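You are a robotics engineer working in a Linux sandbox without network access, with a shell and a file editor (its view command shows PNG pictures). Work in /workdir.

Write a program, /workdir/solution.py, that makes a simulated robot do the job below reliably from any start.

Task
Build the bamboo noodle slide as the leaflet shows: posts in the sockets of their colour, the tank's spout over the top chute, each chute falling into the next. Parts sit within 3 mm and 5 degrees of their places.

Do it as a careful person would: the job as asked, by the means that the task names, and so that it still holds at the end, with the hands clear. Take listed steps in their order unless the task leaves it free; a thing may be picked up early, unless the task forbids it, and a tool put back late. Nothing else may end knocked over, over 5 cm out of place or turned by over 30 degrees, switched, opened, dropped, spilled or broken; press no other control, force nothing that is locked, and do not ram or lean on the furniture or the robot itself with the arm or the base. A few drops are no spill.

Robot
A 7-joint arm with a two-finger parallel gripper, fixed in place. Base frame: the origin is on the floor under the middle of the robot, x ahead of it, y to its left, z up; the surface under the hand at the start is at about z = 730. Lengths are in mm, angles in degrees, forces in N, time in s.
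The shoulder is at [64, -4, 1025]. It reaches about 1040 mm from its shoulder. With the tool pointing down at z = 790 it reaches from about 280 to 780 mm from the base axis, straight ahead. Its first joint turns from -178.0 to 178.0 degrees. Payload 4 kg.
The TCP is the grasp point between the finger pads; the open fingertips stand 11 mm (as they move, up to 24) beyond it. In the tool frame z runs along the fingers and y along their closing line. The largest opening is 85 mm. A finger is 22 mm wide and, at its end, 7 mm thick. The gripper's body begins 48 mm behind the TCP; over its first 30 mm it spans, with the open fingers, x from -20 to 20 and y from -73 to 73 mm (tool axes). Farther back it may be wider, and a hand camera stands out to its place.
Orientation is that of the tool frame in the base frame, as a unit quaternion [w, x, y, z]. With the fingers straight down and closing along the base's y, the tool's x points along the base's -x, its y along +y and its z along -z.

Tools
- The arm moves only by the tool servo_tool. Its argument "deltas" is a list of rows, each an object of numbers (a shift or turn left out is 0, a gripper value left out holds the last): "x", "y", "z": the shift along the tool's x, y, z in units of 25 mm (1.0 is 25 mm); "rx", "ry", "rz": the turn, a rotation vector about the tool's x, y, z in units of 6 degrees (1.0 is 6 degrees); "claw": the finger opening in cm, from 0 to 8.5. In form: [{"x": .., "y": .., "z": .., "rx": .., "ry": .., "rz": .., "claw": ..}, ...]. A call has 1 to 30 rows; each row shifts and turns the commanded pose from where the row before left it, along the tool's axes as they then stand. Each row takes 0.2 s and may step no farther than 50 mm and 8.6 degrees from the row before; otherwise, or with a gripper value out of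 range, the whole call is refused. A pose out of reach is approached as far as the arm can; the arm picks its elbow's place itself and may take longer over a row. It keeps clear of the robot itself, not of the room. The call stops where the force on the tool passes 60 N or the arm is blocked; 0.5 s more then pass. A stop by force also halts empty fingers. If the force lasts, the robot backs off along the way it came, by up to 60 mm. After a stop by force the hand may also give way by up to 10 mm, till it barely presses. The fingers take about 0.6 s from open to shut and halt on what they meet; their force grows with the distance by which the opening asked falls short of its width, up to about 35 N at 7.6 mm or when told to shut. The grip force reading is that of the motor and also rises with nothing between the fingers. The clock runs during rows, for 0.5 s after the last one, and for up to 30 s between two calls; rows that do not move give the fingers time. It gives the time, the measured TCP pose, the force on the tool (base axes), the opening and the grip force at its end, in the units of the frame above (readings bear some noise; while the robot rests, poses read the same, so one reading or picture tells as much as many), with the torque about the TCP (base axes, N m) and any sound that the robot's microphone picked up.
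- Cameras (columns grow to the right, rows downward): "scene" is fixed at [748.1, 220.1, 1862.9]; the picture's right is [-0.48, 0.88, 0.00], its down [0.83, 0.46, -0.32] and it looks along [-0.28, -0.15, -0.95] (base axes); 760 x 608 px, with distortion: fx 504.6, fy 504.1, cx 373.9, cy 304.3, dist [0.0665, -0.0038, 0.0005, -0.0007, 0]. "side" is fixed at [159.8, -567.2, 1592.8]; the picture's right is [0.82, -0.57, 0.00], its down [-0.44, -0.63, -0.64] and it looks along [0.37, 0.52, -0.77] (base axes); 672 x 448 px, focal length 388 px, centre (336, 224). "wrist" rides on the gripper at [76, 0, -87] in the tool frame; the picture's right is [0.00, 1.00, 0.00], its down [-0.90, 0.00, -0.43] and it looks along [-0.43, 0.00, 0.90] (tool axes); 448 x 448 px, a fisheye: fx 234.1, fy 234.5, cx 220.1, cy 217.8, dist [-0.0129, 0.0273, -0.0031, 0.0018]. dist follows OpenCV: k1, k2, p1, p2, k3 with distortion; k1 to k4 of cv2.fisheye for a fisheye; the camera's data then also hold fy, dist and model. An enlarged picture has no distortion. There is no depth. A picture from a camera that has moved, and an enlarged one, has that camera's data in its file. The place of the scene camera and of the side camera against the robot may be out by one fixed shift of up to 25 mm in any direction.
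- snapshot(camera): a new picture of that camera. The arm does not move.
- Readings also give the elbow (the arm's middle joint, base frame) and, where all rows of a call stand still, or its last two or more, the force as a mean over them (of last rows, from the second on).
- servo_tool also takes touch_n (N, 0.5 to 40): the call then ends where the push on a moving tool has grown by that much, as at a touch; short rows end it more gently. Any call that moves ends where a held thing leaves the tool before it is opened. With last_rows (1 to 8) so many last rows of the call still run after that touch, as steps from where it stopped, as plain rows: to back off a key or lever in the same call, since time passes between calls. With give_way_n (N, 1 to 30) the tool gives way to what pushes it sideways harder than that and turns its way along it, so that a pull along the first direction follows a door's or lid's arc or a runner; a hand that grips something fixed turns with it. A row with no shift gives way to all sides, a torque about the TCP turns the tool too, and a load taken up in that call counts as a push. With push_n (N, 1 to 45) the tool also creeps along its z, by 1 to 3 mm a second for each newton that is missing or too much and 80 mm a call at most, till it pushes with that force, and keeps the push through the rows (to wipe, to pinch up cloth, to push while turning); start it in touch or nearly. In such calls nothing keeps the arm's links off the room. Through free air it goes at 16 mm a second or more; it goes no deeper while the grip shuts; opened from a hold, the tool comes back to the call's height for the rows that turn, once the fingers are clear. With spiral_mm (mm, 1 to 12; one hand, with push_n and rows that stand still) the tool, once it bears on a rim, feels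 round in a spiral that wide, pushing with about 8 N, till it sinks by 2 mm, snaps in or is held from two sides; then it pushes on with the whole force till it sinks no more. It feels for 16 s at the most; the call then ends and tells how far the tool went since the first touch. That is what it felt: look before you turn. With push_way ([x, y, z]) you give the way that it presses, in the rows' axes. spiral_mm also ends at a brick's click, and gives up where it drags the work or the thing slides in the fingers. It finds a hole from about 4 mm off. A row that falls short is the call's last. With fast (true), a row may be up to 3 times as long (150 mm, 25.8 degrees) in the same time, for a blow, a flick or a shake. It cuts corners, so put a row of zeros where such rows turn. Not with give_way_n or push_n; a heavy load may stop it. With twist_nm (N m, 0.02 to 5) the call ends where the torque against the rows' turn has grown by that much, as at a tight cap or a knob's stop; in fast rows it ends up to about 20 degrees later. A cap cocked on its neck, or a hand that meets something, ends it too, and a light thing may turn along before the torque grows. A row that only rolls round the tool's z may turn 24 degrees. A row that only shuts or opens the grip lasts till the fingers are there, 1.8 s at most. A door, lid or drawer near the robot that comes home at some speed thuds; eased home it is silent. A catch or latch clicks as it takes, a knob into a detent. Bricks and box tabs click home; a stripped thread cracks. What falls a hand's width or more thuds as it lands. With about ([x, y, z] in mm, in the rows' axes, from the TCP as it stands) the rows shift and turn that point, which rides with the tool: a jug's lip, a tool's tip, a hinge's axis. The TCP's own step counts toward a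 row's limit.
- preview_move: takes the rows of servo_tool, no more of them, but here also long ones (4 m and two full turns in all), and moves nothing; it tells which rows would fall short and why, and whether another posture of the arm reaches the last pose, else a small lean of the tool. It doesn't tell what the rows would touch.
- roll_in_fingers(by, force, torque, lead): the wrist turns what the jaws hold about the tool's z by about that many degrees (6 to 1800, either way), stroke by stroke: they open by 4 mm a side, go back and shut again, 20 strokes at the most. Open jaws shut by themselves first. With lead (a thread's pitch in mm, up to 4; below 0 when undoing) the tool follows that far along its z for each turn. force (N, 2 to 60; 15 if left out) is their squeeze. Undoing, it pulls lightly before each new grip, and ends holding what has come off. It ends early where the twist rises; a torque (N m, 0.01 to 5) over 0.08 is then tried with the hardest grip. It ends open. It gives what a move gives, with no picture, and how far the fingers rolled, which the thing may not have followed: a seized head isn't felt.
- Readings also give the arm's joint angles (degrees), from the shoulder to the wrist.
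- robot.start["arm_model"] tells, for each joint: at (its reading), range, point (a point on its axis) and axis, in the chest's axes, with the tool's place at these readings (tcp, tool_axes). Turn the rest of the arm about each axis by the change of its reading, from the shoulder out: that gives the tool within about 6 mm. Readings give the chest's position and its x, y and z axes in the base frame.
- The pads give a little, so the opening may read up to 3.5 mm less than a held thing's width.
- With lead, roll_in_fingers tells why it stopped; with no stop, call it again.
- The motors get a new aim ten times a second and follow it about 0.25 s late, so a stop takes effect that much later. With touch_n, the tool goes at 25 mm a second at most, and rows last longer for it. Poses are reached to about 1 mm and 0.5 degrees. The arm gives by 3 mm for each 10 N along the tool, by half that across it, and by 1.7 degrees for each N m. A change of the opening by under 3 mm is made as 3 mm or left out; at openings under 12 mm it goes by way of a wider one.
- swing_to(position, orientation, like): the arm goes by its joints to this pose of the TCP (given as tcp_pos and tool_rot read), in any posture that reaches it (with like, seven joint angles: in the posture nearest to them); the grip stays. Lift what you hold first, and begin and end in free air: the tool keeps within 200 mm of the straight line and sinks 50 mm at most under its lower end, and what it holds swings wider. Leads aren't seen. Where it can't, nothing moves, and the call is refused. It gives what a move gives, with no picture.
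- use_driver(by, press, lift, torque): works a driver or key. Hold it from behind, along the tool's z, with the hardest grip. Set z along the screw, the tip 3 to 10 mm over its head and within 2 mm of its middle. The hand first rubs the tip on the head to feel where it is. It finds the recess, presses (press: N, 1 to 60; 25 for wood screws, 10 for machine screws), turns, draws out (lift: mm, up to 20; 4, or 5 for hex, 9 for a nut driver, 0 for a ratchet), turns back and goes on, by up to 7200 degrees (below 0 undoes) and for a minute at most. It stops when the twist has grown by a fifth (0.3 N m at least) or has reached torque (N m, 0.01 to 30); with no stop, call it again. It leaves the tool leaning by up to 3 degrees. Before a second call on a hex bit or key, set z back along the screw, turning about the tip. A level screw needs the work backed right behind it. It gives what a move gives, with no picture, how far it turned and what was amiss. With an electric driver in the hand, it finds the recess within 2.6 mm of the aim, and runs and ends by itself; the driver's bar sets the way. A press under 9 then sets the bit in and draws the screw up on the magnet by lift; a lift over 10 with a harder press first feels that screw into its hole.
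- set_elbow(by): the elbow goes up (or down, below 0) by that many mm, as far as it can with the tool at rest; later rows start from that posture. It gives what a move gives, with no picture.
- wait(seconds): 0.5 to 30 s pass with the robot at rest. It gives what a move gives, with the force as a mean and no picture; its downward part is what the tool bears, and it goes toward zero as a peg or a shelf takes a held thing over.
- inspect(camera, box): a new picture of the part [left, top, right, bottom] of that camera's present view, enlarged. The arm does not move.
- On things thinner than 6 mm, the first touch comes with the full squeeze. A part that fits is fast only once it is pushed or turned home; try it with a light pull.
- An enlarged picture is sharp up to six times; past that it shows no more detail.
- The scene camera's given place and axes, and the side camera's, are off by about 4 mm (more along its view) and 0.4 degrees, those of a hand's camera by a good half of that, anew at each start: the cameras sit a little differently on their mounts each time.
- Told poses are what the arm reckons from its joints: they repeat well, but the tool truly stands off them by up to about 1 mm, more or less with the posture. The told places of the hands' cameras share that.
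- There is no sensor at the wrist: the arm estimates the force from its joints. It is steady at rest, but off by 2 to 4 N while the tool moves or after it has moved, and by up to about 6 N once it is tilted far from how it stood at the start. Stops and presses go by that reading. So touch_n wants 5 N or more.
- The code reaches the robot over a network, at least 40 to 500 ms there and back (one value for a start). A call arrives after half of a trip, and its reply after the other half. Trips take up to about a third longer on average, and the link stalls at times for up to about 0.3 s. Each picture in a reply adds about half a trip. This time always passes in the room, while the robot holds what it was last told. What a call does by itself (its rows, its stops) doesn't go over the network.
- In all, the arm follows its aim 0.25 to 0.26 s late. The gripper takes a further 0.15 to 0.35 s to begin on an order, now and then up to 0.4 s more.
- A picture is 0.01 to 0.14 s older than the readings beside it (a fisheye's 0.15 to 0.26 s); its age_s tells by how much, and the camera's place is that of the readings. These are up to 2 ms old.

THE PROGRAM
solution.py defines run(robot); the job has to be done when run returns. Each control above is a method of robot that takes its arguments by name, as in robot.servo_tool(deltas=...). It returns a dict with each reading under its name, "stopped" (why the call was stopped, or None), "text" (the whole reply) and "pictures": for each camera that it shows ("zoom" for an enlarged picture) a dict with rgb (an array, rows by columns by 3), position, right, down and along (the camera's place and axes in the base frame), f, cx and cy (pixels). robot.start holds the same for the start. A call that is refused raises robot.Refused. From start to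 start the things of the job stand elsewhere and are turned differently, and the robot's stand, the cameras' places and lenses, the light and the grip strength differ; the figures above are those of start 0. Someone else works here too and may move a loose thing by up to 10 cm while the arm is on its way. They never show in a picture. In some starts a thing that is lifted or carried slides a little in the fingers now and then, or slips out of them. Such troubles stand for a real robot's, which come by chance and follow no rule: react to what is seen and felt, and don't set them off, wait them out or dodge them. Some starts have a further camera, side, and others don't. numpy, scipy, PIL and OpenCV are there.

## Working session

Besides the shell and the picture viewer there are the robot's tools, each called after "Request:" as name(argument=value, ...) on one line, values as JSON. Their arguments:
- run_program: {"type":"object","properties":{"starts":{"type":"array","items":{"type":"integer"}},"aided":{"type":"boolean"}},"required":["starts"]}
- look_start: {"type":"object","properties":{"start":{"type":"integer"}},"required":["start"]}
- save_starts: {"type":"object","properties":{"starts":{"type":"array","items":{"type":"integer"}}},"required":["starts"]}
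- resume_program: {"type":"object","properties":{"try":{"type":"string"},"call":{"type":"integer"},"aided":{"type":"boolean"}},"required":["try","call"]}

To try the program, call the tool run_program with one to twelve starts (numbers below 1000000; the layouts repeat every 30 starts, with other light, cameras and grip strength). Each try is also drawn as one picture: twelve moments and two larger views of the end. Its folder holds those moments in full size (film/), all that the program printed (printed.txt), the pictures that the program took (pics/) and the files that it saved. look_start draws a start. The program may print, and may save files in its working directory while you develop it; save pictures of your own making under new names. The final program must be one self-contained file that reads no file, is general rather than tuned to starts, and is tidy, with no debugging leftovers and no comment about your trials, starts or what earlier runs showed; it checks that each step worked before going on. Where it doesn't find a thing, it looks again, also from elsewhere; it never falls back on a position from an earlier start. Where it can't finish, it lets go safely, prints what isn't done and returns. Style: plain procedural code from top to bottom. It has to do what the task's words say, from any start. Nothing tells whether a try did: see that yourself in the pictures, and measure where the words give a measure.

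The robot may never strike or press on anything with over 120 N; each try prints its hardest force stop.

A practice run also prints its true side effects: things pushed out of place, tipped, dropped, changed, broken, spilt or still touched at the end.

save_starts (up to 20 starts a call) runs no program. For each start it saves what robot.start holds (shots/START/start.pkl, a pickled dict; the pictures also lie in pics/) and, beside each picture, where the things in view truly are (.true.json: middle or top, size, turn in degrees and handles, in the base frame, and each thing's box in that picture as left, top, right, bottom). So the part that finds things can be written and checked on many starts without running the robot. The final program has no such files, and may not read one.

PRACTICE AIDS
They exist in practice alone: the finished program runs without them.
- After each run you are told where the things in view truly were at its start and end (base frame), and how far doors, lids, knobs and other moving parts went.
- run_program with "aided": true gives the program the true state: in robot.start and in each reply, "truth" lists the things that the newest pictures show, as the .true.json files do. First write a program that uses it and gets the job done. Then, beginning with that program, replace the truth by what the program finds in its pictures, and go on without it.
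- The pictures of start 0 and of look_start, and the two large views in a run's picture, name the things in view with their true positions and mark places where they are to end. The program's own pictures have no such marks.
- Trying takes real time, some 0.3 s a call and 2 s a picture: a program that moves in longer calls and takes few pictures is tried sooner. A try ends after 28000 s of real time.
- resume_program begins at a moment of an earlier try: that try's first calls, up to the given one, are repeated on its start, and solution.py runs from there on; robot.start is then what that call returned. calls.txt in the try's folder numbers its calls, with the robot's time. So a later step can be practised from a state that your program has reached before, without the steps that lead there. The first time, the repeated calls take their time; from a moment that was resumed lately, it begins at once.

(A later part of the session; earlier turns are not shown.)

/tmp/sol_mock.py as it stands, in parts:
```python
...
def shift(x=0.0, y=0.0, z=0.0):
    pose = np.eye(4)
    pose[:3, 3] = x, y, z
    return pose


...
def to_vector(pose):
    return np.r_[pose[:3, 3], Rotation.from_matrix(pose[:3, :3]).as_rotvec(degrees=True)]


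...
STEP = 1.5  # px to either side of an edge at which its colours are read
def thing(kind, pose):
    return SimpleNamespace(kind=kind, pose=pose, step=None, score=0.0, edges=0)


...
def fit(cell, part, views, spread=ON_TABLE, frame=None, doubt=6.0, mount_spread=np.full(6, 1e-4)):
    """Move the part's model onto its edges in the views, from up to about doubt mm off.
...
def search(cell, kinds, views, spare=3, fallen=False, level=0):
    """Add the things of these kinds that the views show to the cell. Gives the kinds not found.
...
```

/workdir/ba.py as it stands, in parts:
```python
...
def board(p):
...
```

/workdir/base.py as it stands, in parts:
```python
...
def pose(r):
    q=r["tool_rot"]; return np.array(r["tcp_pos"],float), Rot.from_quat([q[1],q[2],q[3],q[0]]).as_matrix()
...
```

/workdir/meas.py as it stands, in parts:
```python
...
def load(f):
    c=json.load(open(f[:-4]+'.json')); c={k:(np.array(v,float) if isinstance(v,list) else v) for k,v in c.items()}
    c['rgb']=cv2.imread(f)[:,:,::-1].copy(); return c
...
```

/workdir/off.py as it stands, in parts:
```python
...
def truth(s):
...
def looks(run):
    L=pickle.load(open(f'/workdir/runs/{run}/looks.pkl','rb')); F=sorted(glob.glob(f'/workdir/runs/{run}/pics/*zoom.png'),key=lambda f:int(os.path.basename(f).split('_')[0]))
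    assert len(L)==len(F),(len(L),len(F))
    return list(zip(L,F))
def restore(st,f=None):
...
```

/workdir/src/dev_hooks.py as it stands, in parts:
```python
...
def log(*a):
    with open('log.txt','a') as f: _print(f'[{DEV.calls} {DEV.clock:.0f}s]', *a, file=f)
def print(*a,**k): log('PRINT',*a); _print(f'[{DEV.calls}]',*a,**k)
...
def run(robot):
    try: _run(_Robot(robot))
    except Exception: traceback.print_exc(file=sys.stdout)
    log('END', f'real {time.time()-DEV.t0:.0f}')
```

View /workdir/runs/022_start67/film.png

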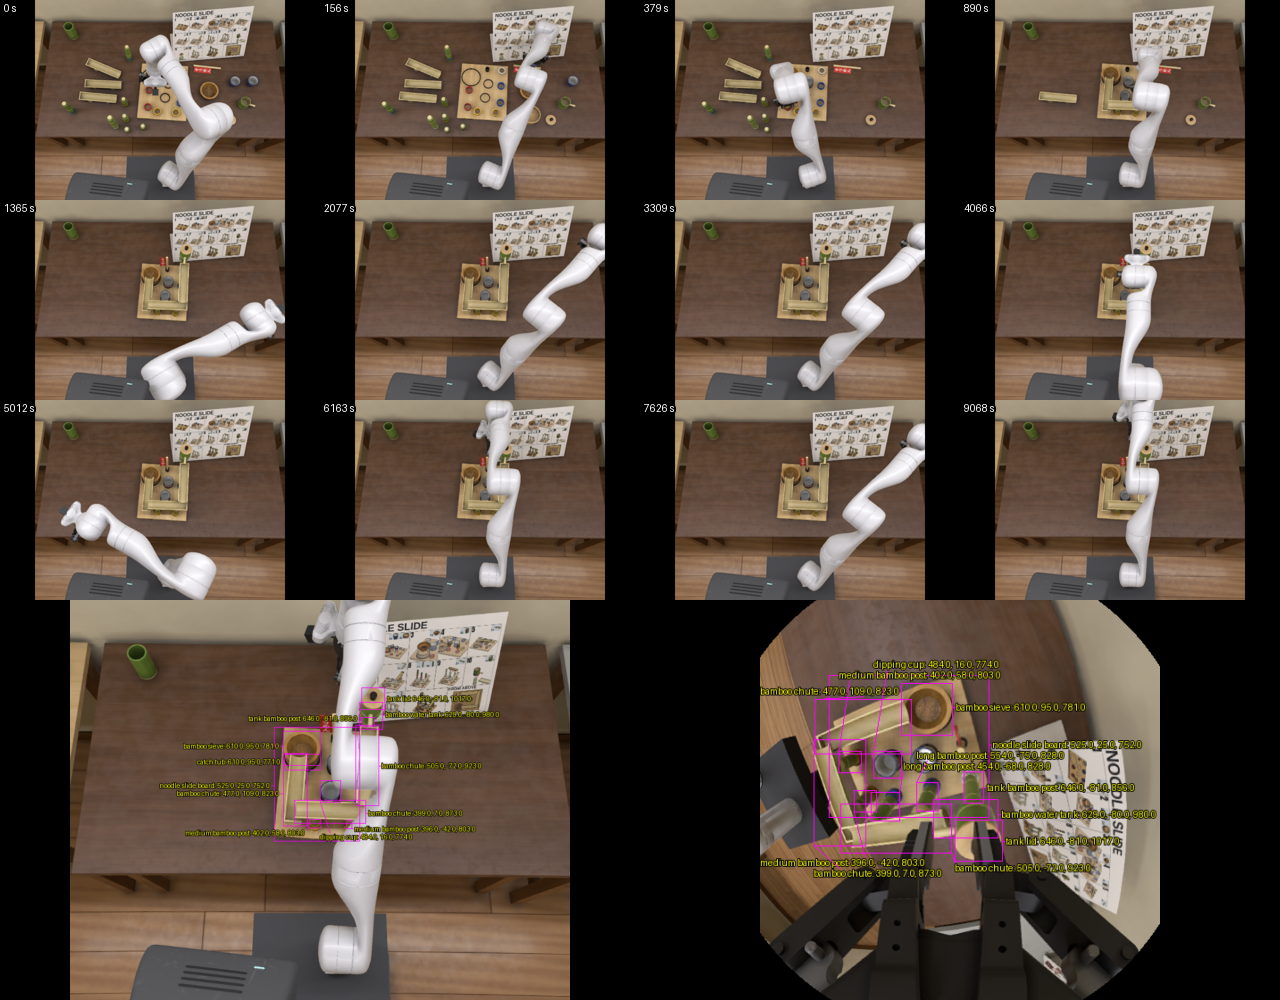

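```bash
cd /workdir && cat > t_mis.py <<'E'
import re,glob,sys,collections,numpy as np
np.set_printoptions(precision=2,suppress=True,linewidth=200)
close=collections.defaultdict(list); far=collections.defaultdict(list)
for f in sorted(glob.glob('runs/02[012]_start*/log.txt')):
    L=open(f).read().splitlines(); run=f.split('/')[1]
    surv={l.split()[0] for l in L if ' mount ' in l or 'search missing' in l}
    for a,b in zip(L,L[1:]):
        m=re.search(r'misfit ([\d.]+) \[(.*)\]',b); k=re.search(r'fits? (\w+) ([\d.]+) n(\d+)',a)
        if m and k and int(b.split()[0][1:])<1100:
            (far if b.split()[0] in surv else close)[k[1]].append((float(m[1]),run,b.split()[0],np.array(m[2].split(),float)))
for name,D in ('close',close),('far',far):
    for k,v in D.items():
        m=np.array([x[0] for x in v]); V=np.array([x[3] for x in v])
        print(name,k,len(v),'pct50/90/99',np.percentile(m,[50,90,99]),'mean',V.mean(0),'sd',V.std(0))
        for x in sorted(v,key=lambda x:-x[0])[:3]: print('      ',*x)
E
python t_mis.py; python - <<'E'
import json,glob
f=sorted(glob.glob('/workdir/shots/7/pics/*.true.json'))[0]; print(json.load(open(f))['things'][0])
E
```

```text
close cup 62 pct50/90/99 [0.16 0.29 0.35] mean [ 0.27 -0.03  0.07 -0.03 -0.37 -0.05] sd [0.39 0.43 0.22 0.18 0.19 0.33]
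       0.36 021_start46 [165 [ 0.87  0.66  0.79  0.22 -0.45  0.11]
       0.34 022_start32 [125 [ 1.16  0.09  0.6   0.01 -0.6   0.4 ]
       0.3 022_start30 [122 [ 1.07  0.08  0.44  0.06 -0.55  0.06]
close tub 32 pct50/90/99 [0.3  0.41 0.61] mean [ 0.25  0.35 -0.59  0.05 -0.17 -0.05] sd [0.55 0.37 0.37 0.31 0.23 0.16]
       0.68 020_start18 [397 [ 0.44  0.24 -0.51 -1.18 -0.34 -0.05]
       0.44 021_start13 [159 [-0.6   1.28 -0.3   0.3   0.03 -0.16]
       0.43 020_start19 [211 [ 0.49  1.08 -0.92  0.14 -0.4   0.03]
close sieve 29 pct50/90/99 [0.35 0.63 0.94] mean [ 0.33 -0.17  0.81  0.18  0.   -0.02] sd [0.7  0.8  0.2  0.13 0.13 0.17]
       1.03 022_start42 [237 [ 0.76 -2.87  1.02  0.11 -0.15  0.07]
       0.72 022_start36 [200 [ 1.41 -1.26  1.13  0.29  0.15 -0.17]
       0.66 020_start16 [505 [ 2.02 -0.1   0.31  0.22 -0.16 -0.25]
close red 59 pct50/90/99 [0.19 0.32 0.53] mean [-0.6  -0.02 -0.32  0.02  0.49  0.03] sd [0.35 0.35 0.27 0.17 0.23 0.38]
       0.66 020_start5 [767 [-1.72 -0.42 -0.13  0.03 -0.4   0.18]
       0.43 021_start7 [223 [-1.45 -0.1   0.13 -0.09  0.34  0.08]
       0.38 022_start67 [222 [-1.43  0.48  0.01  0.06  0.74 -0.03]
close yellow 59 pct50/90/99 [0.24 0.34 0.54] mean [ 0.47 -0.06 -0.77 -0.04 -0.4   0.04] sd [0.55 0.29 0.33 0.09 0.27 0.18]
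       0.57 020_start4 [1077 [ 2.06  0.75 -1.61 -0.04 -1.25 -0.51]
       0.52 022_start67 [403 [-1.02 -0.18 -1.37 -0.14 -0.16  0.17]
       0.48 020_start4 [951 [ 2.1   0.12 -1.02  0.14 -0.93  0.02]
close chute 79 pct50/90/99 [0.24 0.4  0.56] mean [ 0.13 -0.03 -0.66 -0.08 -0.12  0.01] sd [0.51 0.46 0.34 0.35 0.22 0.18]
       0.61 021_start49 [635 [-0.55 -2.23 -1.81 -2.45 -0.08  0.16]
       0.55 021_start14 [349 [ 0.55 -1.28 -1.32  0.02 -0.56  0.08]
       0.46 020_start17 [746 [-0.25 -0.87 -0.99  0.48 -0.27 -0.16]
close white 27 pct50/90/99 [0.22 0.39 0.64] mean [-0.26 -0.05 -0.49  0.01 -0.03  0.03] sd [1.03 0.4  0.42 0.09 0.39 0.2 ]
       0.64 021_start14 [549 [-2.94  0.31  0.84  0.05  0.62 -0.32]
       0.64 021_start49 [670 [-3.75 -0.16 -0.25 -0.1   1.    0.38]
       0.48 022_start7 [511 [ 0.71 -1.1  -1.3  -0.09 -0.11  0.07]
close blue 51 pct50/90/99 [0.19 0.33 0.62] mean [ 0.32 -0.02 -0.54 -0.05 -0.23  0.05] sd [0.47 0.36 0.33 0.08 0.17 0.19]
       0.83 020_start18 [992 [ 2.6   0.17  0.01 -0.18 -0.1   0.49]
       0.42 021_start13 [562 [ 0.78  1.04 -0.9   0.08 -0.17 -0.  ]
       0.42 022_start30 [536 [ 0.41 -0.6  -1.53 -0.08 -0.31 -0.21]
close tank 24 pct50/90/99 [0.34 0.44 0.47] mean [-0.01 -0.03 -1.24 -0.14 -0.16  0.23] sd [0.27 0.38 0.26 0.14 0.19 0.52]
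       0.47 022_start7 [656 [-0.11 -0.4  -1.8  -0.24 -0.28  0.29]
       0.45 021_start17 [645 [-0.32 -0.24 -1.66 -0.21 -0.39  1.53]
       0.44 022_start41 [625 [-0.03 -0.66 -1.44  0.17 -0.26  0.29]
close lid 24 pct50/90/99 [0.18 0.25 0.31] mean [-0.21 -0.04 -0.19  0.05  0.58  0.04] sd [0.38 0.33 0.16 0.12 0.33 0.2 ]
       0.32 021_start49 [848 [-1.   -0.41 -0.25  0.13  0.76 -0.27]
       0.26 022_start32 [635 [ 0.14 -0.64  0.05  0.3   0.65 -0.2 ]
       0.25 022_start63 [935 [-0.95 -0.03 -0.11  0.19  0.79  0.2 ]
close flag 62 pct50/90/99 [1.   1.71 1.84] mean [-0.43  0.16 -0.6  -0.02  2.41  0.37] sd [0.9  0.44 0.18 0.39 0.5  0.61]
       1.88 022_start67 [800 [ 1.64  0.63 -0.64 -0.4   2.76  1.66]
       1.82 022_start67 [786 [ 1.57  0.72 -0.62 -0.63  2.6   1.13]
       1.79 022_start67 [814 [ 1.41  0.57 -0.61 -0.34  2.75  1.19]
far cup 338 pct50/90/99 [0.45 0.7  0.84] mean [ 0.41  0.48  0.14  1.19 -0.13 -0.  ] sd [1.25 1.02 0.42 1.16 1.17 0.01]
       0.87 020_start19 [790 [-1.51  2.41  0.79  3.35  1.99 -0.01]
       0.86 021_start14 [828 [ 3.33 -0.02 -1.    0.17 -2.03  0.  ]
       0.84 020_start14 [862 [ 3.48  0.92 -0.61  1.31 -2.46 -0.  ]
far tub 56 pct50/90/99 [0.54 1.2  1.53] mean [-0.2   0.75 -1.59  0.3   0.28 -0.  ] sd [0.72 0.91 0.5  0.72 0.89 0.  ]
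       1.63 022_start42 [511 [-1.32 -1.1  -1.96  0.04  2.93 -0.01]
       1.45 022_start42 [383 [-1.1  -1.48 -1.94 -0.58  2.54 -0.01]
       1.32 020_start4 [400 [-0.72 -0.85 -1.05 -2.27  0.71 -0.  ]
far sieve 99 pct50/90/99 [0.31 0.71 1.06] mean [0.02 0.65 0.28 0.05 0.11 0.  ] sd [0.58 1.02 0.47 0.42 0.38 0.  ]
       1.08 020_start16 [630 [ 0.46  3.1   0.55 -0.36 -0.67 -0.  ]
       1.06 020_start16 [1081 [0.16 3.16 0.4  0.03 0.15 0.  ]
       1.03 020_start16 [949 [ 0.05  2.95  0.66 -0.4   0.29  0.  ]
far red 60 pct50/90/99 [0.26 0.37 0.42] mean [ 0.16 -0.29  0.02 -0.38 -0.03  0.  ] sd [0.63 0.77 0.4  0.64 0.52 0.  ]
       0.43 020_start16 [662 [ 0.69 -0.89  0.47 -1.76 -0.76 -0.  ]
       0.42 020_start18 [563 [ 1.75 -0.8  -0.07 -1.13 -1.51 -0.  ]
       0.41 020_start15 [900 [ 0.16  1.69  0.81  1.27 -0.28  0.  ]
far yellow 37 pct50/90/99 [0.29 0.42 0.73] mean [ 0.1   0.09  0.18 -0.16  0.05  0.  ] sd [0.75 1.23 0.49 0.61 0.42 0.  ]
       0.81 020_start14 [862 [-2.17 -4.65  0.14 -2.59  1.35  0.  ]
       0.58 020_start14 [894 [-1.68 -3.36 -0.11 -1.86  1.12 -0.  ]
       0.57 020_start4 [1008 [-1.23 -1.88 -0.34 -0.29  0.77 -0.  ]
far chute 146 pct50/90/99 [0.32 0.51 0.86] mean [ 0.29  0.2  -0.44  0.23 -0.13 -0.01] sd [0.64 0.72 0.77 0.52 0.43 0.26]
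       0.94 022_start67 [769 [ 0.91  1.6  -2.79 -0.43 -0.62  0.67]
       0.89 022_start67 [925 [ 1.59  1.21 -3.03  0.02 -1.79  0.16]
       0.82 022_start67 [847 [ 1.12  1.21 -2.73 -0.07 -1.19  0.43]
far white 14 pct50/90/99 [0.26 0.52 0.64] mean [-0.04  1.04 -0.17  0.21  0.03  0.  ] sd [0.25 0.69 0.43 0.14 0.16 0.  ]
       0.65 021_start1 [800 [-0.28  2.45 -0.94  0.34  0.21  0.  ]
       0.59 021_start1 [601 [-0.28  2.24 -0.7   0.29  0.16  0.  ]
       0.36 022_start34 [593 [-0.42  1.53 -0.01  0.35 -0.11 -0.  ]
far blue 14 pct50/90/99 [0.22 0.33 0.36] mean [ 0.26  0.53  0.04  0.07 -0.09  0.  ] sd [0.37 0.32 0.25 0.14 0.15 0.  ]
       0.36 021_start1 [800 [0.21 1.32 0.21 0.24 0.13 0.  ]
       0.36 021_start1 [800 [ 0.8   0.76 -0.17 -0.15 -0.25 -0.  ]
       0.26 020_start19 [950 [ 0.51  0.79 -0.08  0.27  0.1   0.  ]
far tank 26 pct50/90/99 [0.46 0.84 1.56] mean [-0.16  0.43 -0.86  0.4   0.02 -0.41] sd [0.67 0.72 0.42 0.88 0.71 2.19]
       1.63 022_start67 [925 [-0.5  -0.49 -0.58  1.35  1.59 -7.04]
       1.37 022_start67 [847 [ 0.68 -0.38 -0.83  1.41  0.55 -5.95]
       0.93 022_start67 [769 [ 1.15 -1.48 -0.86 -0.57 -0.77 -4.06]
far lid 25 pct50/90/99 [0.44 0.64 0.77] mean [-0.13  0.87 -0.7   0.17 -0.02  0.  ] sd [0.7  0.63 0.62 0.53 0.67 0.  ]
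       0.8 021_start17 [825 [-1.58  1.54 -1.73  0.42  0.58 -0.  ]
       0.68 022_start30 [786 [ 1.74  1.18  0.05  0.25 -0.2   0.  ]
       0.67 022_start32 [783 [ 0.56  1.84 -1.25  0.55 -0.11 -0.  ]
far flag 25 pct50/90/99 [0.8  1.68 1.93] mean [-0.53  0.34 -0.31  0.12  2.22 -0.26] sd [0.9  0.78 0.35 0.41 0.67 0.76]
       1.94 022_start67 [1098 [ 0.8   1.84  0.24 -0.13  3.35 -0.91]
       1.89 022_start67 [847 [ 0.58  1.65 -0.25 -0.02  3.46 -0.43]
       1.74 022_start67 [925 [ 0.09  2.   -0.24 -0.14  3.35 -1.72]
{'name': 'noodle slide board', 'centre': [525.0, 25.0, 752.0], 'size': [330.0, 270.0, 44.0], 'yaw': 176.0, 'tilt': 0, 'foot_top_z': [730.0, 774.0], 'box': [306, 183, 464, 360]}
```

```bash
cd /workdir && for d in runs/02[12]_start*; do echo "== $d"; awk '/STEP 16/{f=1} f' $d/log.txt | grep -E "twist|misfit|fits flag|PRINT|mount" | grep -B1 -E "misfit|twist" | grep -v "^--" | awk '/fits flag/{p=1;last=$0;next} /twist/{print "   ",$0; p=0} /misfit/{if(p)print "   ",$0; p=0}' | cut -c1-110 | head -9; done
```

```text
== runs/021_start1
    [944 1550s] twist 106.2 70.0 tilt 6
    [961 1575s] twist 36.1 36.11185510202788 tilt 0
    [977 1596s]   misfit 0.75 [-1.68  0.77 -0.57  0.21  2.75  0.06]
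    [1010 1637s]   misfit 0.95 [-0.46  1.14 -0.27  0.66  2.35  0.09]
== runs/021_start13
    [742 1336s] twist 120.9 50.0 tilt 6
    [759 1363s] twist 71.3 71.31692375197693 tilt 12
    [775 1390s]   misfit 1.25 [ 1.14  0.19 -0.49  0.4   1.85  0.18]
    [775 1390s] twist -0.2 -0.17290039929679327 tilt 0
    [788 1408s]   misfit 0.79 [-1.01 -0.08 -0.51  0.23  2.36  1.08]
    [821 1458s]   misfit 0.82 [-1.47  0.65 -0.86  0.41  2.73  0.91]
== runs/021_start14
    [762 1344s] twist 136.1 70.0 tilt 6
    [779 1368s] twist 66.9 66.85348870399834 tilt 6
    [795 1391s]   misfit 0.75 [ 1.1   0.1   0.06  0.22  0.81 -0.27]
    [828 1434s]   misfit 0.87 [-1.58 -0.15  0.1   0.19  2.98 -2.03]
== runs/021_start17
    [717 1193s] twist 135.4 50.0 tilt 12
    [734 1218s] twist 86.4 50.0 tilt 6
    [750 1241s] twist 31.0 30.963012935011268 tilt 0
    [766 1264s]   misfit 1.02 [-1.09 -0.93 -0.47  0.16  2.79  0.59]
    [766 1264s] twist -0.6 -0.5890875193853642 tilt 0
    [779 1279s]   misfit 0.93 [-1.32 -0.49 -0.39  0.75  2.59  0.33]
    [779 1279s] twist -0.3 -0.3144906354025725 tilt 0
    [792 1294s]   misfit 0.79 [-0.83 -0.55 -0.36  0.61  1.93  0.2 ]
    [825 1339s]   misfit 0.7 [-1.09 -0.36 -1.04  0.6   1.87  0.09]
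== runs/021_start3
    [730 1460s] twist 151.2 70.0 tilt 12
    [747 1489s] twist 80.0 79.965483438067 tilt 12
    [763 1517s]   misfit 0.71 [-1.14  0.25 -0.78 -0.25  2.21  0.17]
    [796 1575s]   misfit 0.69 [-0.36  0.51 -0.46  0.    1.68 -0.08]
== runs/021_start38
    [657 1064s] twist 151.0 70.0 tilt 12
    [704 1126s]   misfit 0.3 [ 0.16 -0.48  0.9   0.26 -0.18  0.  ]
    [704 1126s] twist 151.0 70.0 tilt 12
    [721 1160s] twist 81.8 70.0 tilt 12
    [737 1184s] twist 10.7 10.668578203290757 tilt 0
    [753 1204s]   misfit 0.85 [-0.47 -0.28 -0.6   0.53  1.97  0.66]
    [753 1204s] twist -0.7 -0.6505001652691146 tilt 0
    [766 1219s]   misfit 1.11 [-0.95 -0.28 -0.5  -0.01  3.03  0.79]
    [766 1219s] twist -0.8 -0.7919673109158282 tilt 0
== runs/021_start45
    [747 1307s]   misfit 0.33 [ 0.01 -1.12  0.33 -0.43  0.48  0.  ]
    [782 1377s] twist 152.5 50.0 tilt 6
    [799 1404s] twist 102.3 50.0 tilt 6
    [815 1426s] twist 40.1 40.13051077264021 tilt 0
    [831 1449s]   misfit 0.62 [-0.87  0.1  -0.75  0.68  1.74  0.01]
    [864 1496s]   misfit 0.62 [-0.78 -0.75 -0.98  0.19  1.54 -0.24]
== runs/021_start46
    [700 1102s] twist 151.1 70.0 tilt 12
    [717 1124s] twist 80.9 70.0 tilt 6
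    [733 1147s] twist 10.8 10.824247213873432 tilt 0
    [749 1164s]   misfit 1.06 [-0.66  0.37 -0.68  0.22  2.72  0.52]
    [749 1164s] twist -0.5 -0.512097839896105 tilt 0
    [762 1180s]   misfit 0.82 [-0.73  0.87 -0.67  0.49  2.23 -0.16]
    [762 1180s] twist 0.2 0.16726517394276477 tilt 0
    [775 1194s]   misfit 0.56 [-0.39  0.49 -0.61  0.39  1.45  0.22]
    [808 1237s]   misfit 0.49 [-1.76  0.78  0.09  0.57  2.01  0.66]
== runs/021_start48
    [745 1217s] twist 92.9 70.0 tilt 6
    [762 1243s] twist 22.6 22.600540154994757 tilt 0
    [778 1263s]   misfit 0.92 [-1.04  0.21 -0.53 -0.41  2.62  0.35]
    [778 1263s] twist -0.4 -0.3558559793665348 tilt 0
    [791 1278s]   misfit 0.8 [-1.02  0.5  -0.49 -0.18  2.34  0.34]
    [791 1278s] twist -0.3 -0.34312345852150894 tilt 0
    [804 1293s]   misfit 0.84 [-0.94  0.32 -0.54 -0.53  2.29 -0.08]
    [804 1293s] twist 0.1 0.06522270150614513 tilt 0
    [817 1308s]   misfit 0.91 [-1.18  0.2  -0.5  -0.37  2.7   0.4 ]
== runs/021_start49
    [883 1706s] twist 150.3 70.0 tilt 12
    [900 1735s] twist 80.1 80.0501672022522 tilt 12
    [916 1762s]   misfit 0.83 [-1.62  0.07 -0.83 -0.23  2.86 -0.32]
    [916 1762s] twist 0.3 0.3122705832570076 tilt 0
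    [932 1784s]   misfit 0.79 [-1.07  0.08 -0.47 -0.18  2.42  0.74]
    [965 1836s]   misfit 0.82 [-0.58  0.17  0.03 -0.23  2.14  0.38]
== runs/021_start5
    [661 1229s] twist 150.7 50.0 tilt 6
    [678 1258s] twist 100.7 50.0 tilt 6
    [694 1284s] twist 31.2 31.16920200979148 tilt 0
    [710 1310s]   misfit 1.12 [-0.43  0.04 -0.52 -0.34  2.67  1.11]
    [710 1310s] twist -1.1 -1.1168691205410788 tilt 0
    [723 1327s]   misfit 0.99 [-0.22  0.22 -0.36  0.05  2.27  0.82]
    [723 1327s] twist -0.8 -0.8153747470019178 tilt 0
    [736 1344s]   misfit 1.1 [-0.25 -0.03 -0.44  0.06  2.52  1.13]
    [736 1344s] twist -1.1 -1.1319478443782067 tilt 0
== runs/021_start7
    [718 1264s] twist 89.8 89.7896119176943 tilt 6
== runs/022_start30
    [718 1278s] twist 136.1 70.0 tilt 6
    [736 1304s] twist 67.5 67.52640397292205 tilt 12
    [753 1331s]   misfit 0.42 [ 0.52  0.5  -0.33  0.22  0.5   0.1 ]
    [786 1381s]   misfit 0.27 [-0.7   1.06  0.01  0.52  0.92  0.58]
== runs/022_start32
    [670 1094s] twist 150.9 70.0 tilt 6
    [688 1117s] twist 81.2 81.19603142621497 tilt 12
    [705 1142s]   misfit 0.99 [-0.77 -0.64 -0.68 -0.55  2.64 -0.09]
    [705 1142s] twist 0.1 0.07902120993838312 tilt 0
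    [722 1161s]   misfit 1.12 [-0.32 -0.07 -0.45  0.21  2.61  0.73]
    [722 1161s] twist -0.7 -0.728398281256318 tilt 0
    [736 1178s]   misfit 1.13 [-0.39  0.19 -0.51  0.21  2.67  0.72]
    [736 1178s] twist -0.7 -0.7181753880417052 tilt 0
    [750 1193s]   misfit 1.0 [-0.46  0.05 -0.45 -0.07  2.46  0.55]
== runs/022_start34
    [698 1188s] twist 151.5 70.0 tilt 12
    [745 1252s]   misfit 0.53 [-1.41 -1.21 -0.16  0.08  1.01  0.  ]
    [745 1252s] twist 149.4 70.0 tilt 12
    [763 1284s] twist 80.1 80.06847290712282 tilt 6
    [780 1309s]   misfit 0.63 [-1.02  0.19 -0.83  0.28  2.   -0.16]
    [813 1356s]   misfit 0.61 [-0.21  0.36 -0.17  0.36  1.45 -0.63]
== runs/022_start36
    [663 1215s] twist 151.5 50.0 tilt 12
    [681 1244s] twist 100.9 70.0 tilt 12
    [698 1272s] twist 21.2 21.197515175028805 tilt 0
    [715 1298s]   misfit 1.04 [-0.83 -0.16 -0.71 -0.35  2.77  0.3 ]
    [715 1298s] twist -0.3 -0.3090954429498228 tilt 0
    [729 1317s]   misfit 1.03 [-0.79 -0.24 -0.71 -0.3   2.74  0.26]
    [729 1317s] twist -0.3 -0.26279835432269516 tilt 0
    [743 1336s]   misfit 1.02 [-0.73  0.25 -0.73 -0.12  2.64  1.1 ]
    [743 1336s] twist -1.1 -1.0992176200461128 tilt 0
== runs/022_start39
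    [962 1623s] twist 105.8 70.0 tilt 6
    [980 1648s] twist 37.5 37.48194413866062 tilt 6
    [997 1671s]   misfit 0.89 [-1.07  0.45 -0.98  0.02  2.57  0.59]
    [997 1671s] twist -0.6 -0.5905176283768694 tilt 0
    [1011 1688s]   misfit 0.8 [-0.57  0.4  -0.5   0.11  2.09  0.82]
    [1011 1688s] twist -0.8 -0.8165408952051864 tilt 0
    [1025 1704s]   misfit 1.0 [-0.74  0.33 -0.5   0.25  2.65  0.1 ]
    [1025 1704s] twist -0.1 -0.09139277511245988 tilt 0
    [1039 1721s]   misfit 0.81 [-0.57  0.38 -0.57  0.63  2.07  0.78]
== runs/022_start40
    [664 1223s] twist 150.5 70.0 tilt 12
    [711 1296s]   misfit 0.15 [-0.03 -0.3   0.01  0.16  0.64 -0.  ]
    [711 1296s] twist 150.1 70.0 tilt 12
    [729 1334s] twist 79.8 79.78674256257835 tilt 12
    [746 1363s]   misfit 0.56 [-1.36  0.27 -0.75 -0.54  1.83 -0.87]
    [779 1418s]   misfit 0.6 [-0.01 -0.3  -0.02 -0.69  1.19 -1.23]
== runs/022_start41
    [696 1196s] twist 166.8 90.0 tilt 6
    [714 1220s] twist 77.0 76.97538013659099 tilt 6
    [731 1245s]   misfit 1.21 [-0.39 -0.6  -1.    0.14  2.74 -0.59]
    [731 1245s] twist 0.6 0.589403359952583 tilt 0
    [748 1266s]   misfit 1.24 [-0.42 -0.31 -0.76 -0.08  2.93  0.4 ]
    [748 1266s] twist -0.4 -0.4047342780686303 tilt 0
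    [762 1282s]   misfit 1.23 [-0.43 -0.25 -0.41  0.14  2.93 -0.57]
    [762 1282s] twist 0.6 0.5714201369665926 tilt 0
    [776 1299s]   misfit 1.28 [-0.36 -0.28 -0.84  0.07  2.94  0.33]
== runs/022_start42
== runs/022_start63
    [971 1492s] twist 152.4 70.0 tilt 6
    [989 1518s] twist 82.3 82.27284850432261 tilt 12
    [1006 1541s]   misfit 0.99 [-1.33  0.26 -0.73  0.02  3.03 -1.03]
    [1006 1541s] twist 1.0 1.026366751137352 tilt 0
    [1023 1560s]   misfit 1.08 [-0.77  0.22 -0.47 -0.3   2.81  0.41]
    [1023 1560s] twist -0.4 -0.4156581287865196 tilt 0
    [1037 1575s]   misfit 1.03 [-0.87 -0.28 -0.56 -0.43  2.79  0.28]
    [1037 1575s] twist -0.3 -0.28999580804399155 tilt 0
    [1051 1590s]   misfit 0.78 [-0.52 -0.32 -0.52 -0.42  2.02  0.19]
== runs/022_start67
    [718 1204s] twist 75.8 75.84597553131472 tilt 6
    [736 1229s]   misfit 0.33 [-2.5   0.31 -0.61 -0.1   1.33  0.67]
    [769 1275s]   misfit 1.6 [ 2.65  0.52 -0.5  -0.09  1.49 -0.09]
    [769 1275s] twist 0.1 0.08553279559995684 tilt 0
    [786 1318s]   misfit 1.82 [ 1.57  0.72 -0.62 -0.63  2.6   1.13]
    [786 1318s] twist -1.1 -1.1498988031469661 tilt 0
    [800 1336s]   misfit 1.88 [ 1.64  0.63 -0.64 -0.4   2.76  1.66]
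    [800 1336s] twist -1.7 -1.6680841884756632 tilt 0
    [814 1353s]   misfit 1.79 [ 1.41  0.57 -0.61 -0.34  2.75  1.19]
== runs/022_start7
    [758 1262s] twist 91.5 90.0 tilt 6
    [776 1287s]   misfit 0.82 [-1.41 -0.41 -1.18 -0.35  2.64 -1.14]
    [776 1287s] twist 1.1 1.1316230194910637 tilt 0
    [794 1310s]   misfit 0.56 [-0.97 -0.06 -0.77  0.54  1.66  0.9 ]
    [827 1354s]   misfit 0.56 [-0.66  0.96 -0.51  0.7   1.64 -0.61]
== runs/022_start74
    [667 1054s] twist 135.5 70.0 tilt 6
    [685 1077s] twist 65.7 65.73861279569589 tilt 6
    [702 1102s]   misfit 0.73 [-0.67  0.76 -0.4   0.79  2.02 -1.59]
    [735 1144s]   misfit 0.76 [-1.46 -0.85 -0.03  0.34  2.36 -1.34]
```

```bash
cd /workdir && cat src/dev_sieve.py; ls runs/022_start41 | head -40; grep -n "STEP 16" runs/022_start41/log.txt; sed -n 1,3p runs/022_start41/calls.txt; sed -n 725,735p runs/022_start41/calls.txt | cut -c1-150; ls runs | grep -v "^0[12]._start"; grep -l "state_" src*/*.py *.py
```

```text
def build(cell, unsure, _build=build):
    rng = np.random.default_rng(int(abs(cell.robot.start['tcp_pos'][0]) * 10))
    survey(cell)
    _grasps, _set_gap = grasps, set_gap
    combos = [*product((43.8, 45, 46.3, 47.5), (25.9, 27.4, 28.9), (0, 7))] * 2
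    rng.shuffle(combos)
    home = next(p for p in cell.things if p.kind == 'sieve').pose
    for y, z, shut in combos[:40]:
        gs = []
        for spin in (0, 180):
            square = shift(0, y, z) @ turn('z', spin)
            gs.append(SimpleNamespace(cost=0, width=10, rough=False, hinge=square, pose=square @ DOWN @ inv(shift(z=fingertip(10)))))
        globals()['grasps'] = lambda kind: gs if kind == 'sieve' else _grasps(kind)
        globals()['set_gap'] = lambda cell, gap: _set_gap(cell, gap or shut)
        try:
            sieve = next(p for p in cell.things if p.kind == 'sieve')
            job = plan(cell, sieve, home)
            take(cell, job)
            g1 = cell.gap
            top = cell.aim
            follow(cell, [shift(*d) @ top for d in [(0, 0, 20), (0, 25, 30), (0, 0, 0), (25, 0, 25), (0, 0, 0), (0, -25, 25), (0, 0, 0)]])
            sight_held(cell)
            held = to_vector(inv(job.grasp.pose @ shift(z=fingertip(10)) @ DOWN) @ job.grasp.pose @ cell.grip @ job.grasp.pose @ shift(z=fingertip(10)) @ DOWN)
            rel = inv(cell.grip) @ shift(z=fingertip(10))
            log('TRIAL', y, z, shut, 'OK', g1, cell.gap, 'tip r', round(norm(rel[:2, 3]), 2), 'z', round(rel[2, 3], 2), 'tilt', round(np.degrees(np.arccos(-rel[2, 2])), 1))
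            seat = shift(*home[:2, 3], TABLE) @ turn('z', angle(sieve.pose[1, 0], sieve.pose[0, 0]))
            lower(cell, seat, 0); release(cell, seat); check_seen(cell, sieve)
        except (RuntimeError, StopIteration, AttributeError) as e:
            log('TRIAL', y, z, shut, 'FAIL', e); cell.held = None
            try: survey(cell)
            except RuntimeError: survey(cell)
            if not any(p.kind == 'sieve' for p in cell.things): return
calls.txt
film
film.png
log.txt
looks.pkl
pics
printed.txt
solution.py
state_122.pkl
state_157.pkl
state_192.pkl
state_227.pkl
state_263.pkl
state_304.pkl
state_342.pkl
state_378.pkl
state_409.pkl
state_444.pkl
state_480.pkl
state_51.pkl
state_517.pkl
state_551.pkl
state_588.pkl
state_625.pkl
state_662.pkl
state_696.pkl
state_86.pkl
trace.txt
398:[662 1133s] ==== STEP 16 flag real 1780
413:[696 1196s] ==== STEP 16 flag real 1962
1 1.4 s servo_tool
2 2.4 s servo_tool
3 6.5 s swing_to
725 1239.8 s servo_tool
726 1241.0 s servo_tool
727 1242.3 s servo_tool
728 1244.0 s servo_tool
729 1245.2 s wait
730 1245.4 s inspect
731 1246.5 s servo_tool
732 1248.5 s swing_to
733 1249.7 s wait
734 1249.9 s inspect
735 1251.2 s servo_tool
002_start0
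003_start0
004_start0
005_start0
006_start0
007_start0
008_start0
009_start0
src/dev_hooks.py
src_014/dev_hooks.py
src_017/dev_hooks.py
src_018/dev_hooks.py
src_020/dev_hooks.py
src_021b/dev_hooks.py
mock.py
solution.py
t_carry.py
t_rec.py
```

```bash
cd /workdir && cat > t_cal.py <<'E'
import sys,re
from off import *
def one(run):
    L=looks(run); log=open(f'runs/{run}/log.txt').read()
    n0=int(re.search(r'\[(\d+) \d+s\] ==== STEP 0',log)[1])
    first=[restore(st,f) for st,f in L if st['calls']<=n0]
    surv=[v for c,v in first[:10]]; cal=[v for c,v in first[10:]]
    if len(cal)>6: return
    start=first[10][0].board.pose
    calls={int(m[1]) for m in re.finditer(r'\[(\d+) \d+s\] +fit board [\d.]+ n(\d+)',log) if 100<int(m[2])<1500}
    later=[restore(st,f) for st,f in L if st['calls'] in calls and st['held'] is not None][:14]
    T=next(t for t in truth(int(run.split('start')[1])) if t.kind=='board').pose
    out=[]
    for name,views,doubts in ('cal',cal,(8,3)),('both',cal+surv,(8,3)),('both3',cal+surv,(8,3,2)):
        cell=SimpleNamespace(mount=np.eye(4),things=[thing('board',start)]); b=cell.things[0]
        for d in doubts: fit(cell,b,views,doubt=d,mount_spread=np.array([3,3,3,.4,.4,.4]))
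        offs=[]
        for c,v in later:
            c.mount=cell.mount; c.board.pose=b.pose; at=shift(*c.held.pose[:2,3],750)
            fit(c,c.board,[v],np.array([3,3,.5,.05,.05,.3]),at)
            offs.append(to_vector(inv(at)@c.board.pose@inv(b.pose)@at)[[0,1,5]])
        offs=np.array(offs); e=to_vector(inv(T)@b.pose)
        print(run,name,'mount',to_vector(cell.mount),'err',e[[0,1,5]],'local rms',np.sqrt((offs**2).mean(0)),'score',round(b.score,2),flush=True)
for r in sys.argv[1:]: one(r)
E
ls -d runs/022_* runs/021_* | xargs -n1 basename > /tmp/rs; (head -12 /tmp/rs | xargs python t_cal.py > /tmp/c1.txt 2>&1) & (tail -12 /tmp/rs | xargs python t_cal.py > /tmp/c2.txt 2>&1); wait; cat /tmp/c1.txt /tmp/c2.txt
```

```text
021_start1 cal mount [-2.46  1.31 -1.38 -0.08 -0.21  0.17] err [-0.87 -0.2  -0.16] local rms [0.34 0.2  0.05] score 0.77
021_start1 both mount [-3.02  1.28 -1.34 -0.09 -0.07  0.03] err [-0.92 -0.22  0.01] local rms [0.26 0.17 0.05] score 0.77
021_start1 both3 mount [-3.02  1.28 -1.34 -0.09 -0.07  0.03] err [-0.92 -0.22  0.01] local rms [0.26 0.17 0.05] score 0.77
021_start13 cal mount [-1.56 -0.15  2.96  0.05 -0.2   0.05] err [0.35 0.31 0.16] local rms [0.18 0.52 0.08] score 0.77
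021_start13 both mount [-1.41 -0.09  2.97  0.07 -0.25  0.16] err [0.35 0.31 0.05] local rms [0.18 0.4  0.08] score 0.76
021_start13 both3 mount [-1.41 -0.1   2.97  0.07 -0.25  0.16] err [0.35 0.31 0.04] local rms [0.18 0.4  0.08] score 0.76
021_start14 cal mount [-0.87 -0.1   0.11 -0.11  0.07  0.  ] err [-0.36 -0.33  0.22] local rms [0.44 0.43 0.04] score 0.74
021_start14 both mount [-0.82 -0.11  0.13 -0.11  0.04  0.16] err [-0.38 -0.37  0.05] local rms [0.21 0.22 0.04] score 0.72
021_start14 both3 mount [-0.82 -0.11  0.13 -0.11  0.04  0.16] err [-0.38 -0.37  0.05] local rms [0.21 0.22 0.04] score 0.72
021_start17 cal mount [ 0.52  1.95 -3.47  0.17  0.06  0.07] err [ 1.12 -1.09  0.32] local rms [0.23 0.44 0.06] score 0.76
021_start17 both mount [ 1.04  2.11 -3.43  0.21 -0.07  0.19] err [ 1.15 -1.1   0.15] local rms [0.18 0.24 0.06] score 0.75
021_start17 both3 mount [ 1.04  2.11 -3.43  0.21 -0.07  0.19] err [ 1.15 -1.1   0.15] local rms [0.18 0.24 0.06] score 0.75
021_start3 cal mount [ 1.79  0.38 -0.85 -0.26  0.01 -0.11] err [-0.29  0.28 -0.14] local rms [0.27 0.19 0.05] score 0.78
021_start3 both mount [ 1.51  0.23 -0.89 -0.29  0.08 -0.19] err [-0.33  0.3  -0.04] local rms [0.23 0.19 0.05] score 0.77
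021_start3 both3 mount [ 1.51  0.23 -0.89 -0.29  0.08 -0.19] err [-0.33  0.3  -0.04] local rms [0.23 0.19 0.05] score 0.77
021_start38 cal mount [-1.83  1.13  1.5   0.07  0.02  0.04] err [ 0.65  0.67 -0.3 ] local rms [0.17 0.29 0.06] score 0.78
021_start38 both mount [-1.6   1.03  1.53  0.05 -0.03  0.  ] err [ 0.69  0.7  -0.27] local rms [0.19 0.31 0.06] score 0.77
021_start38 both3 mount [-1.59  1.03  1.53  0.05 -0.03 -0.  ] err [ 0.69  0.7  -0.27] local rms [0.19 0.3  0.06] score 0.77
021_start45 cal mount [-1.16 -1.67  4.51 -0.01 -0.22  0.21] err [ 1.35 -0.25 -0.31] local rms [0.28 0.31 0.05] score 0.77
021_start45 both mount [-0.99 -1.43  4.59  0.05 -0.23  0.08] err [ 1.37 -0.29 -0.19] local rms [0.24 0.31 0.04] score 0.76
021_start45 both3 mount [-0.99 -1.43  4.59  0.05 -0.23  0.08] err [ 1.36 -0.29 -0.19] local rms [0.24 0.32 0.04] score 0.76
021_start46 cal mount [-0.91  3.33 -0.1   0.19  0.1   0.33] err [ 0.   -1.1  -0.08] local rms [0.47 0.41 0.07] score 0.77
021_start46 both mount [-0.91  3.34 -0.09  0.19  0.13  0.1 ] err [ 0.04 -1.08  0.15] local rms [0.22 0.45 0.07] score 0.76
021_start46 both3 mount [-0.91  3.34 -0.09  0.19  0.13  0.1 ] err [ 0.04 -1.08  0.15] local rms [0.22 0.45 0.07] score 0.76
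021_start48 cal mount [ 2.59  1.1  -1.23  0.22  0.18 -0.12] err [-0.96  0.36  0.11] local rms [0.17 0.22 0.04] score 0.77
021_start48 both mount [ 2.5   1.07 -1.26  0.21  0.19 -0.07] err [-0.98  0.34  0.06] local rms [0.18 0.21 0.04] score 0.76
021_start48 both3 mount [ 2.5   1.07 -1.26  0.21  0.19 -0.07] err [-0.98  0.34  0.06] local rms [0.18 0.21 0.04] score 0.76
021_start49 cal mount [-1.27  0.44  0.43  0.07 -0.06 -0.25] err [-0.68  0.08  0.53] local rms [0.18 0.24 0.04] score 0.77
021_start49 both mount [-1.29  0.54  0.45  0.1  -0.07 -0.19] err [-0.7   0.05  0.47] local rms [0.13 0.18 0.04] score 0.77
021_start49 both3 mount [-1.29  0.54  0.45  0.1  -0.07 -0.19] err [-0.7   0.05  0.47] local rms [0.13 0.18 0.04] score 0.77
021_start5 cal mount [ 0.01 -0.37 -2.69  0.11 -0.07  0.01] err [-0.9  -0.17  0.22] local rms [0.38 0.42 0.06] score 0.76
021_start5 both mount [-0.43 -0.46 -2.7   0.09  0.04 -0.15] err [-0.93 -0.16  0.41] local rms [0.24 0.2  0.05] score 0.75
021_start5 both3 mount [-0.43 -0.46 -2.7   0.09  0.04 -0.15] err [-0.93 -0.16  0.41] local rms [0.24 0.2  0.05] score 0.75
021_start7 cal mount [-0.57 -0.97 -2.18  0.03 -0.25  0.1 ] err [-1.   -0.32  0.31] local rms [0.32 0.21 0.06] score 0.77
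021_start7 both mount [-0.74 -0.87 -2.19  0.05 -0.22  0.07] err [-0.97 -0.28  0.37] local rms [0.31 0.16 0.06] score 0.77
021_start7 both3 mount [-0.74 -0.87 -2.19  0.05 -0.22  0.07] err [-0.97 -0.28  0.37] local rms [0.31 0.16 0.06] score 0.77
022_start30 cal mount [ 0.43  0.83 -2.51  0.04  0.15  0.27] err [ 0.16 -0.4  -0.43] local rms [0.67 0.43 0.06] score 0.78
022_start30 both mount [ 0.27  1.38 -2.27  0.18  0.22  0.07] err [ 0.18 -0.47 -0.2 ] local rms [0.3  0.23 0.06] score 0.76
022_start30 both3 mount [ 0.27  1.38 -2.27  0.17  0.22  0.07] err [ 0.18 -0.47 -0.2 ] local rms [0.3  0.23 0.06] score 0.76
022_start32 cal mount [ 1.4   2.16 -1.42  0.   -0.    0.25] err [-0.61 -0.31 -0.07] local rms [0.47 0.48 0.07] score 0.77
022_start32 both mount [ 1.13  2.36 -1.36  0.05  0.07  0.16] err [-0.6  -0.37  0.04] local rms [0.38 0.49 0.07] score 0.76
022_start32 both3 mount [ 1.13  2.36 -1.36  0.05  0.07  0.16] err [-0.6  -0.37  0.04] local rms [0.37 0.49 0.07] score 0.76
022_start34 cal mount [-2.9  -0.84 -1.44 -0.06 -0.07  0.04] err [ 1.66 -0.1  -0.1 ] local rms [0.3  0.35 0.06] score 0.77
022_start34 both mount [-2.84 -0.85 -1.42 -0.06 -0.1   0.12] err [ 1.64 -0.09 -0.18] local rms [0.32 0.3  0.07] score 0.76
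022_start34 both3 mount [-2.84 -0.86 -1.42 -0.06 -0.1   0.12] err [ 1.64 -0.09 -0.18] local rms [0.32 0.3  0.07] score 0.76
022_start36 cal mount [ 2.52 -0.53  0.58 -0.16  0.1   0.01] err [-0.21  0.4  -0.19] local rms [0.31 0.23 0.05] score 0.77
022_start36 both mount [ 2.46 -0.24  0.73 -0.09  0.12 -0.05] err [-0.22  0.37 -0.13] local rms [0.24 0.17 0.05] score 0.75
022_start36 both3 mount [ 2.46 -0.24  0.74 -0.09  0.12 -0.05] err [-0.22  0.37 -0.13] local rms [0.24 0.17 0.05] score 0.75
022_start39 cal mount [-0.27  0.31  1.07 -0.37  0.02 -0.02] err [ 0.01  0.63 -0.04] local rms [0.21 0.35 0.06] score 0.77
022_start39 both mount [-0.26  0.27  1.06 -0.38  0.02 -0.08] err [0.02 0.63 0.01] local rms [0.27 0.34 0.06] score 0.77
022_start39 both3 mount [-0.26  0.27  1.06 -0.38  0.02 -0.08] err [0.02 0.63 0.02] local rms [0.27 0.34 0.06] score 0.77
022_start40 cal mount [ 0.64  0.74  1.61 -0.11 -0.03 -0.08] err [ 0.22  0.17 -0.01] local rms [0.2  0.2  0.07] score 0.77
022_start40 both mount [ 0.53  0.77  1.59 -0.1  -0.01 -0.07] err [ 0.2   0.14 -0.  ] local rms [0.21 0.2  0.07] score 0.76
022_start40 both3 mount [ 0.53  0.77  1.59 -0.1  -0.01 -0.07] err [ 0.21  0.14 -0.01] local rms [0.21 0.2  0.07] score 0.76
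022_start41 cal mount [-0.71 -1.5   0.01 -0.19 -0.25  0.13] err [ 0.3   1.06 -0.45] local rms [0.7  0.5  0.03] score 0.78
022_start41 both mount [-1.15 -1.11  0.12 -0.1  -0.12 -0.07] err [ 0.32  1.09 -0.21] local rms [0.37 0.25 0.03] score 0.78
022_start41 both3 mount [-1.15 -1.11  0.12 -0.1  -0.12 -0.07] err [ 0.32  1.09 -0.21] local rms [0.37 0.25 0.03] score 0.78
022_start42 cal mount [-1.01 -1.49 -3.69 -0.07 -0.06  0.12] err [ 0.35 -0.45 -0.39] local rms [0.32 0.23 0.05] score 0.77
022_start42 both mount [-1.29 -1.34 -3.7  -0.04  0.02  0.03] err [ 0.33 -0.5  -0.29] local rms [0.33 0.25 0.05] score 0.76
022_start42 both3 mount [-1.29 -1.34 -3.7  -0.04  0.02  0.03] err [ 0.33 -0.5  -0.29] local rms [0.33 0.25 0.05] score 0.76
022_start63 cal mount [ 0.94  0.35 -2.06 -0.12 -0.13  0.06] err [-0.74 -0.17  0.02] local rms [0.27 0.33 0.08] score 0.77
022_start63 both mount [ 0.93  0.11 -2.12 -0.17 -0.14  0.1 ] err [-0.78 -0.13 -0.03] local rms [0.27 0.32 0.09] score 0.77
022_start63 both3 mount [ 0.93  0.1  -2.12 -0.17 -0.14  0.1 ] err [-0.78 -0.13 -0.02] local rms [0.27 0.31 0.09] score 0.77
022_start67 cal mount [ 1.48 -4.06  2.75  0.18 -0.01 -0.32] err [-1.29  0.68  0.97] local rms [1.31 1.31 0.06] score 0.77
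022_start67 both mount [ 2.62 -4.44  2.62  0.08 -0.34  0.23] err [-1.32  0.76  0.36] local rms [0.3  0.47 0.05] score 0.77
022_start67 both3 mount [ 2.62 -4.43  2.62  0.08 -0.34  0.23] err [-1.33  0.76  0.36] local rms [0.3  0.47 0.05] score 0.77
022_start7 cal mount [-0.52 -0.86 -2.23  0.06 -0.27  0.18] err [-1.11 -0.27  0.23] local rms [0.5  0.4  0.06] score 0.77
022_start7 both mount [-0.69 -0.81 -2.22  0.07 -0.22  0.04] err [-1.09 -0.23  0.39] local rms [0.33 0.29 0.06] score 0.77
022_start7 both3 mount [-0.69 -0.81 -2.22  0.07 -0.22  0.04] err [-1.1  -0.23  0.39] local rms [0.32 0.29 0.06] score 0.77
022_start74 cal mount [-1.5  -1.46 -1.18  0.1  -0.12  0.02] err [ 0.99 -0.52  0.12] local rms [0.41 0.42 0.05] score 0.75
022_start74 both mount [-1.33 -1.58 -1.22  0.07 -0.17  0.18] err [ 0.97 -0.52 -0.06] local rms [0.37 0.28 0.05] score 0.73
022_start74 both3 mount [-1.33 -1.58 -1.22  0.07 -0.17  0.18] err [ 0.97 -0.52 -0.06] local rms [0.37 0.28 0.05] score 0.73
```

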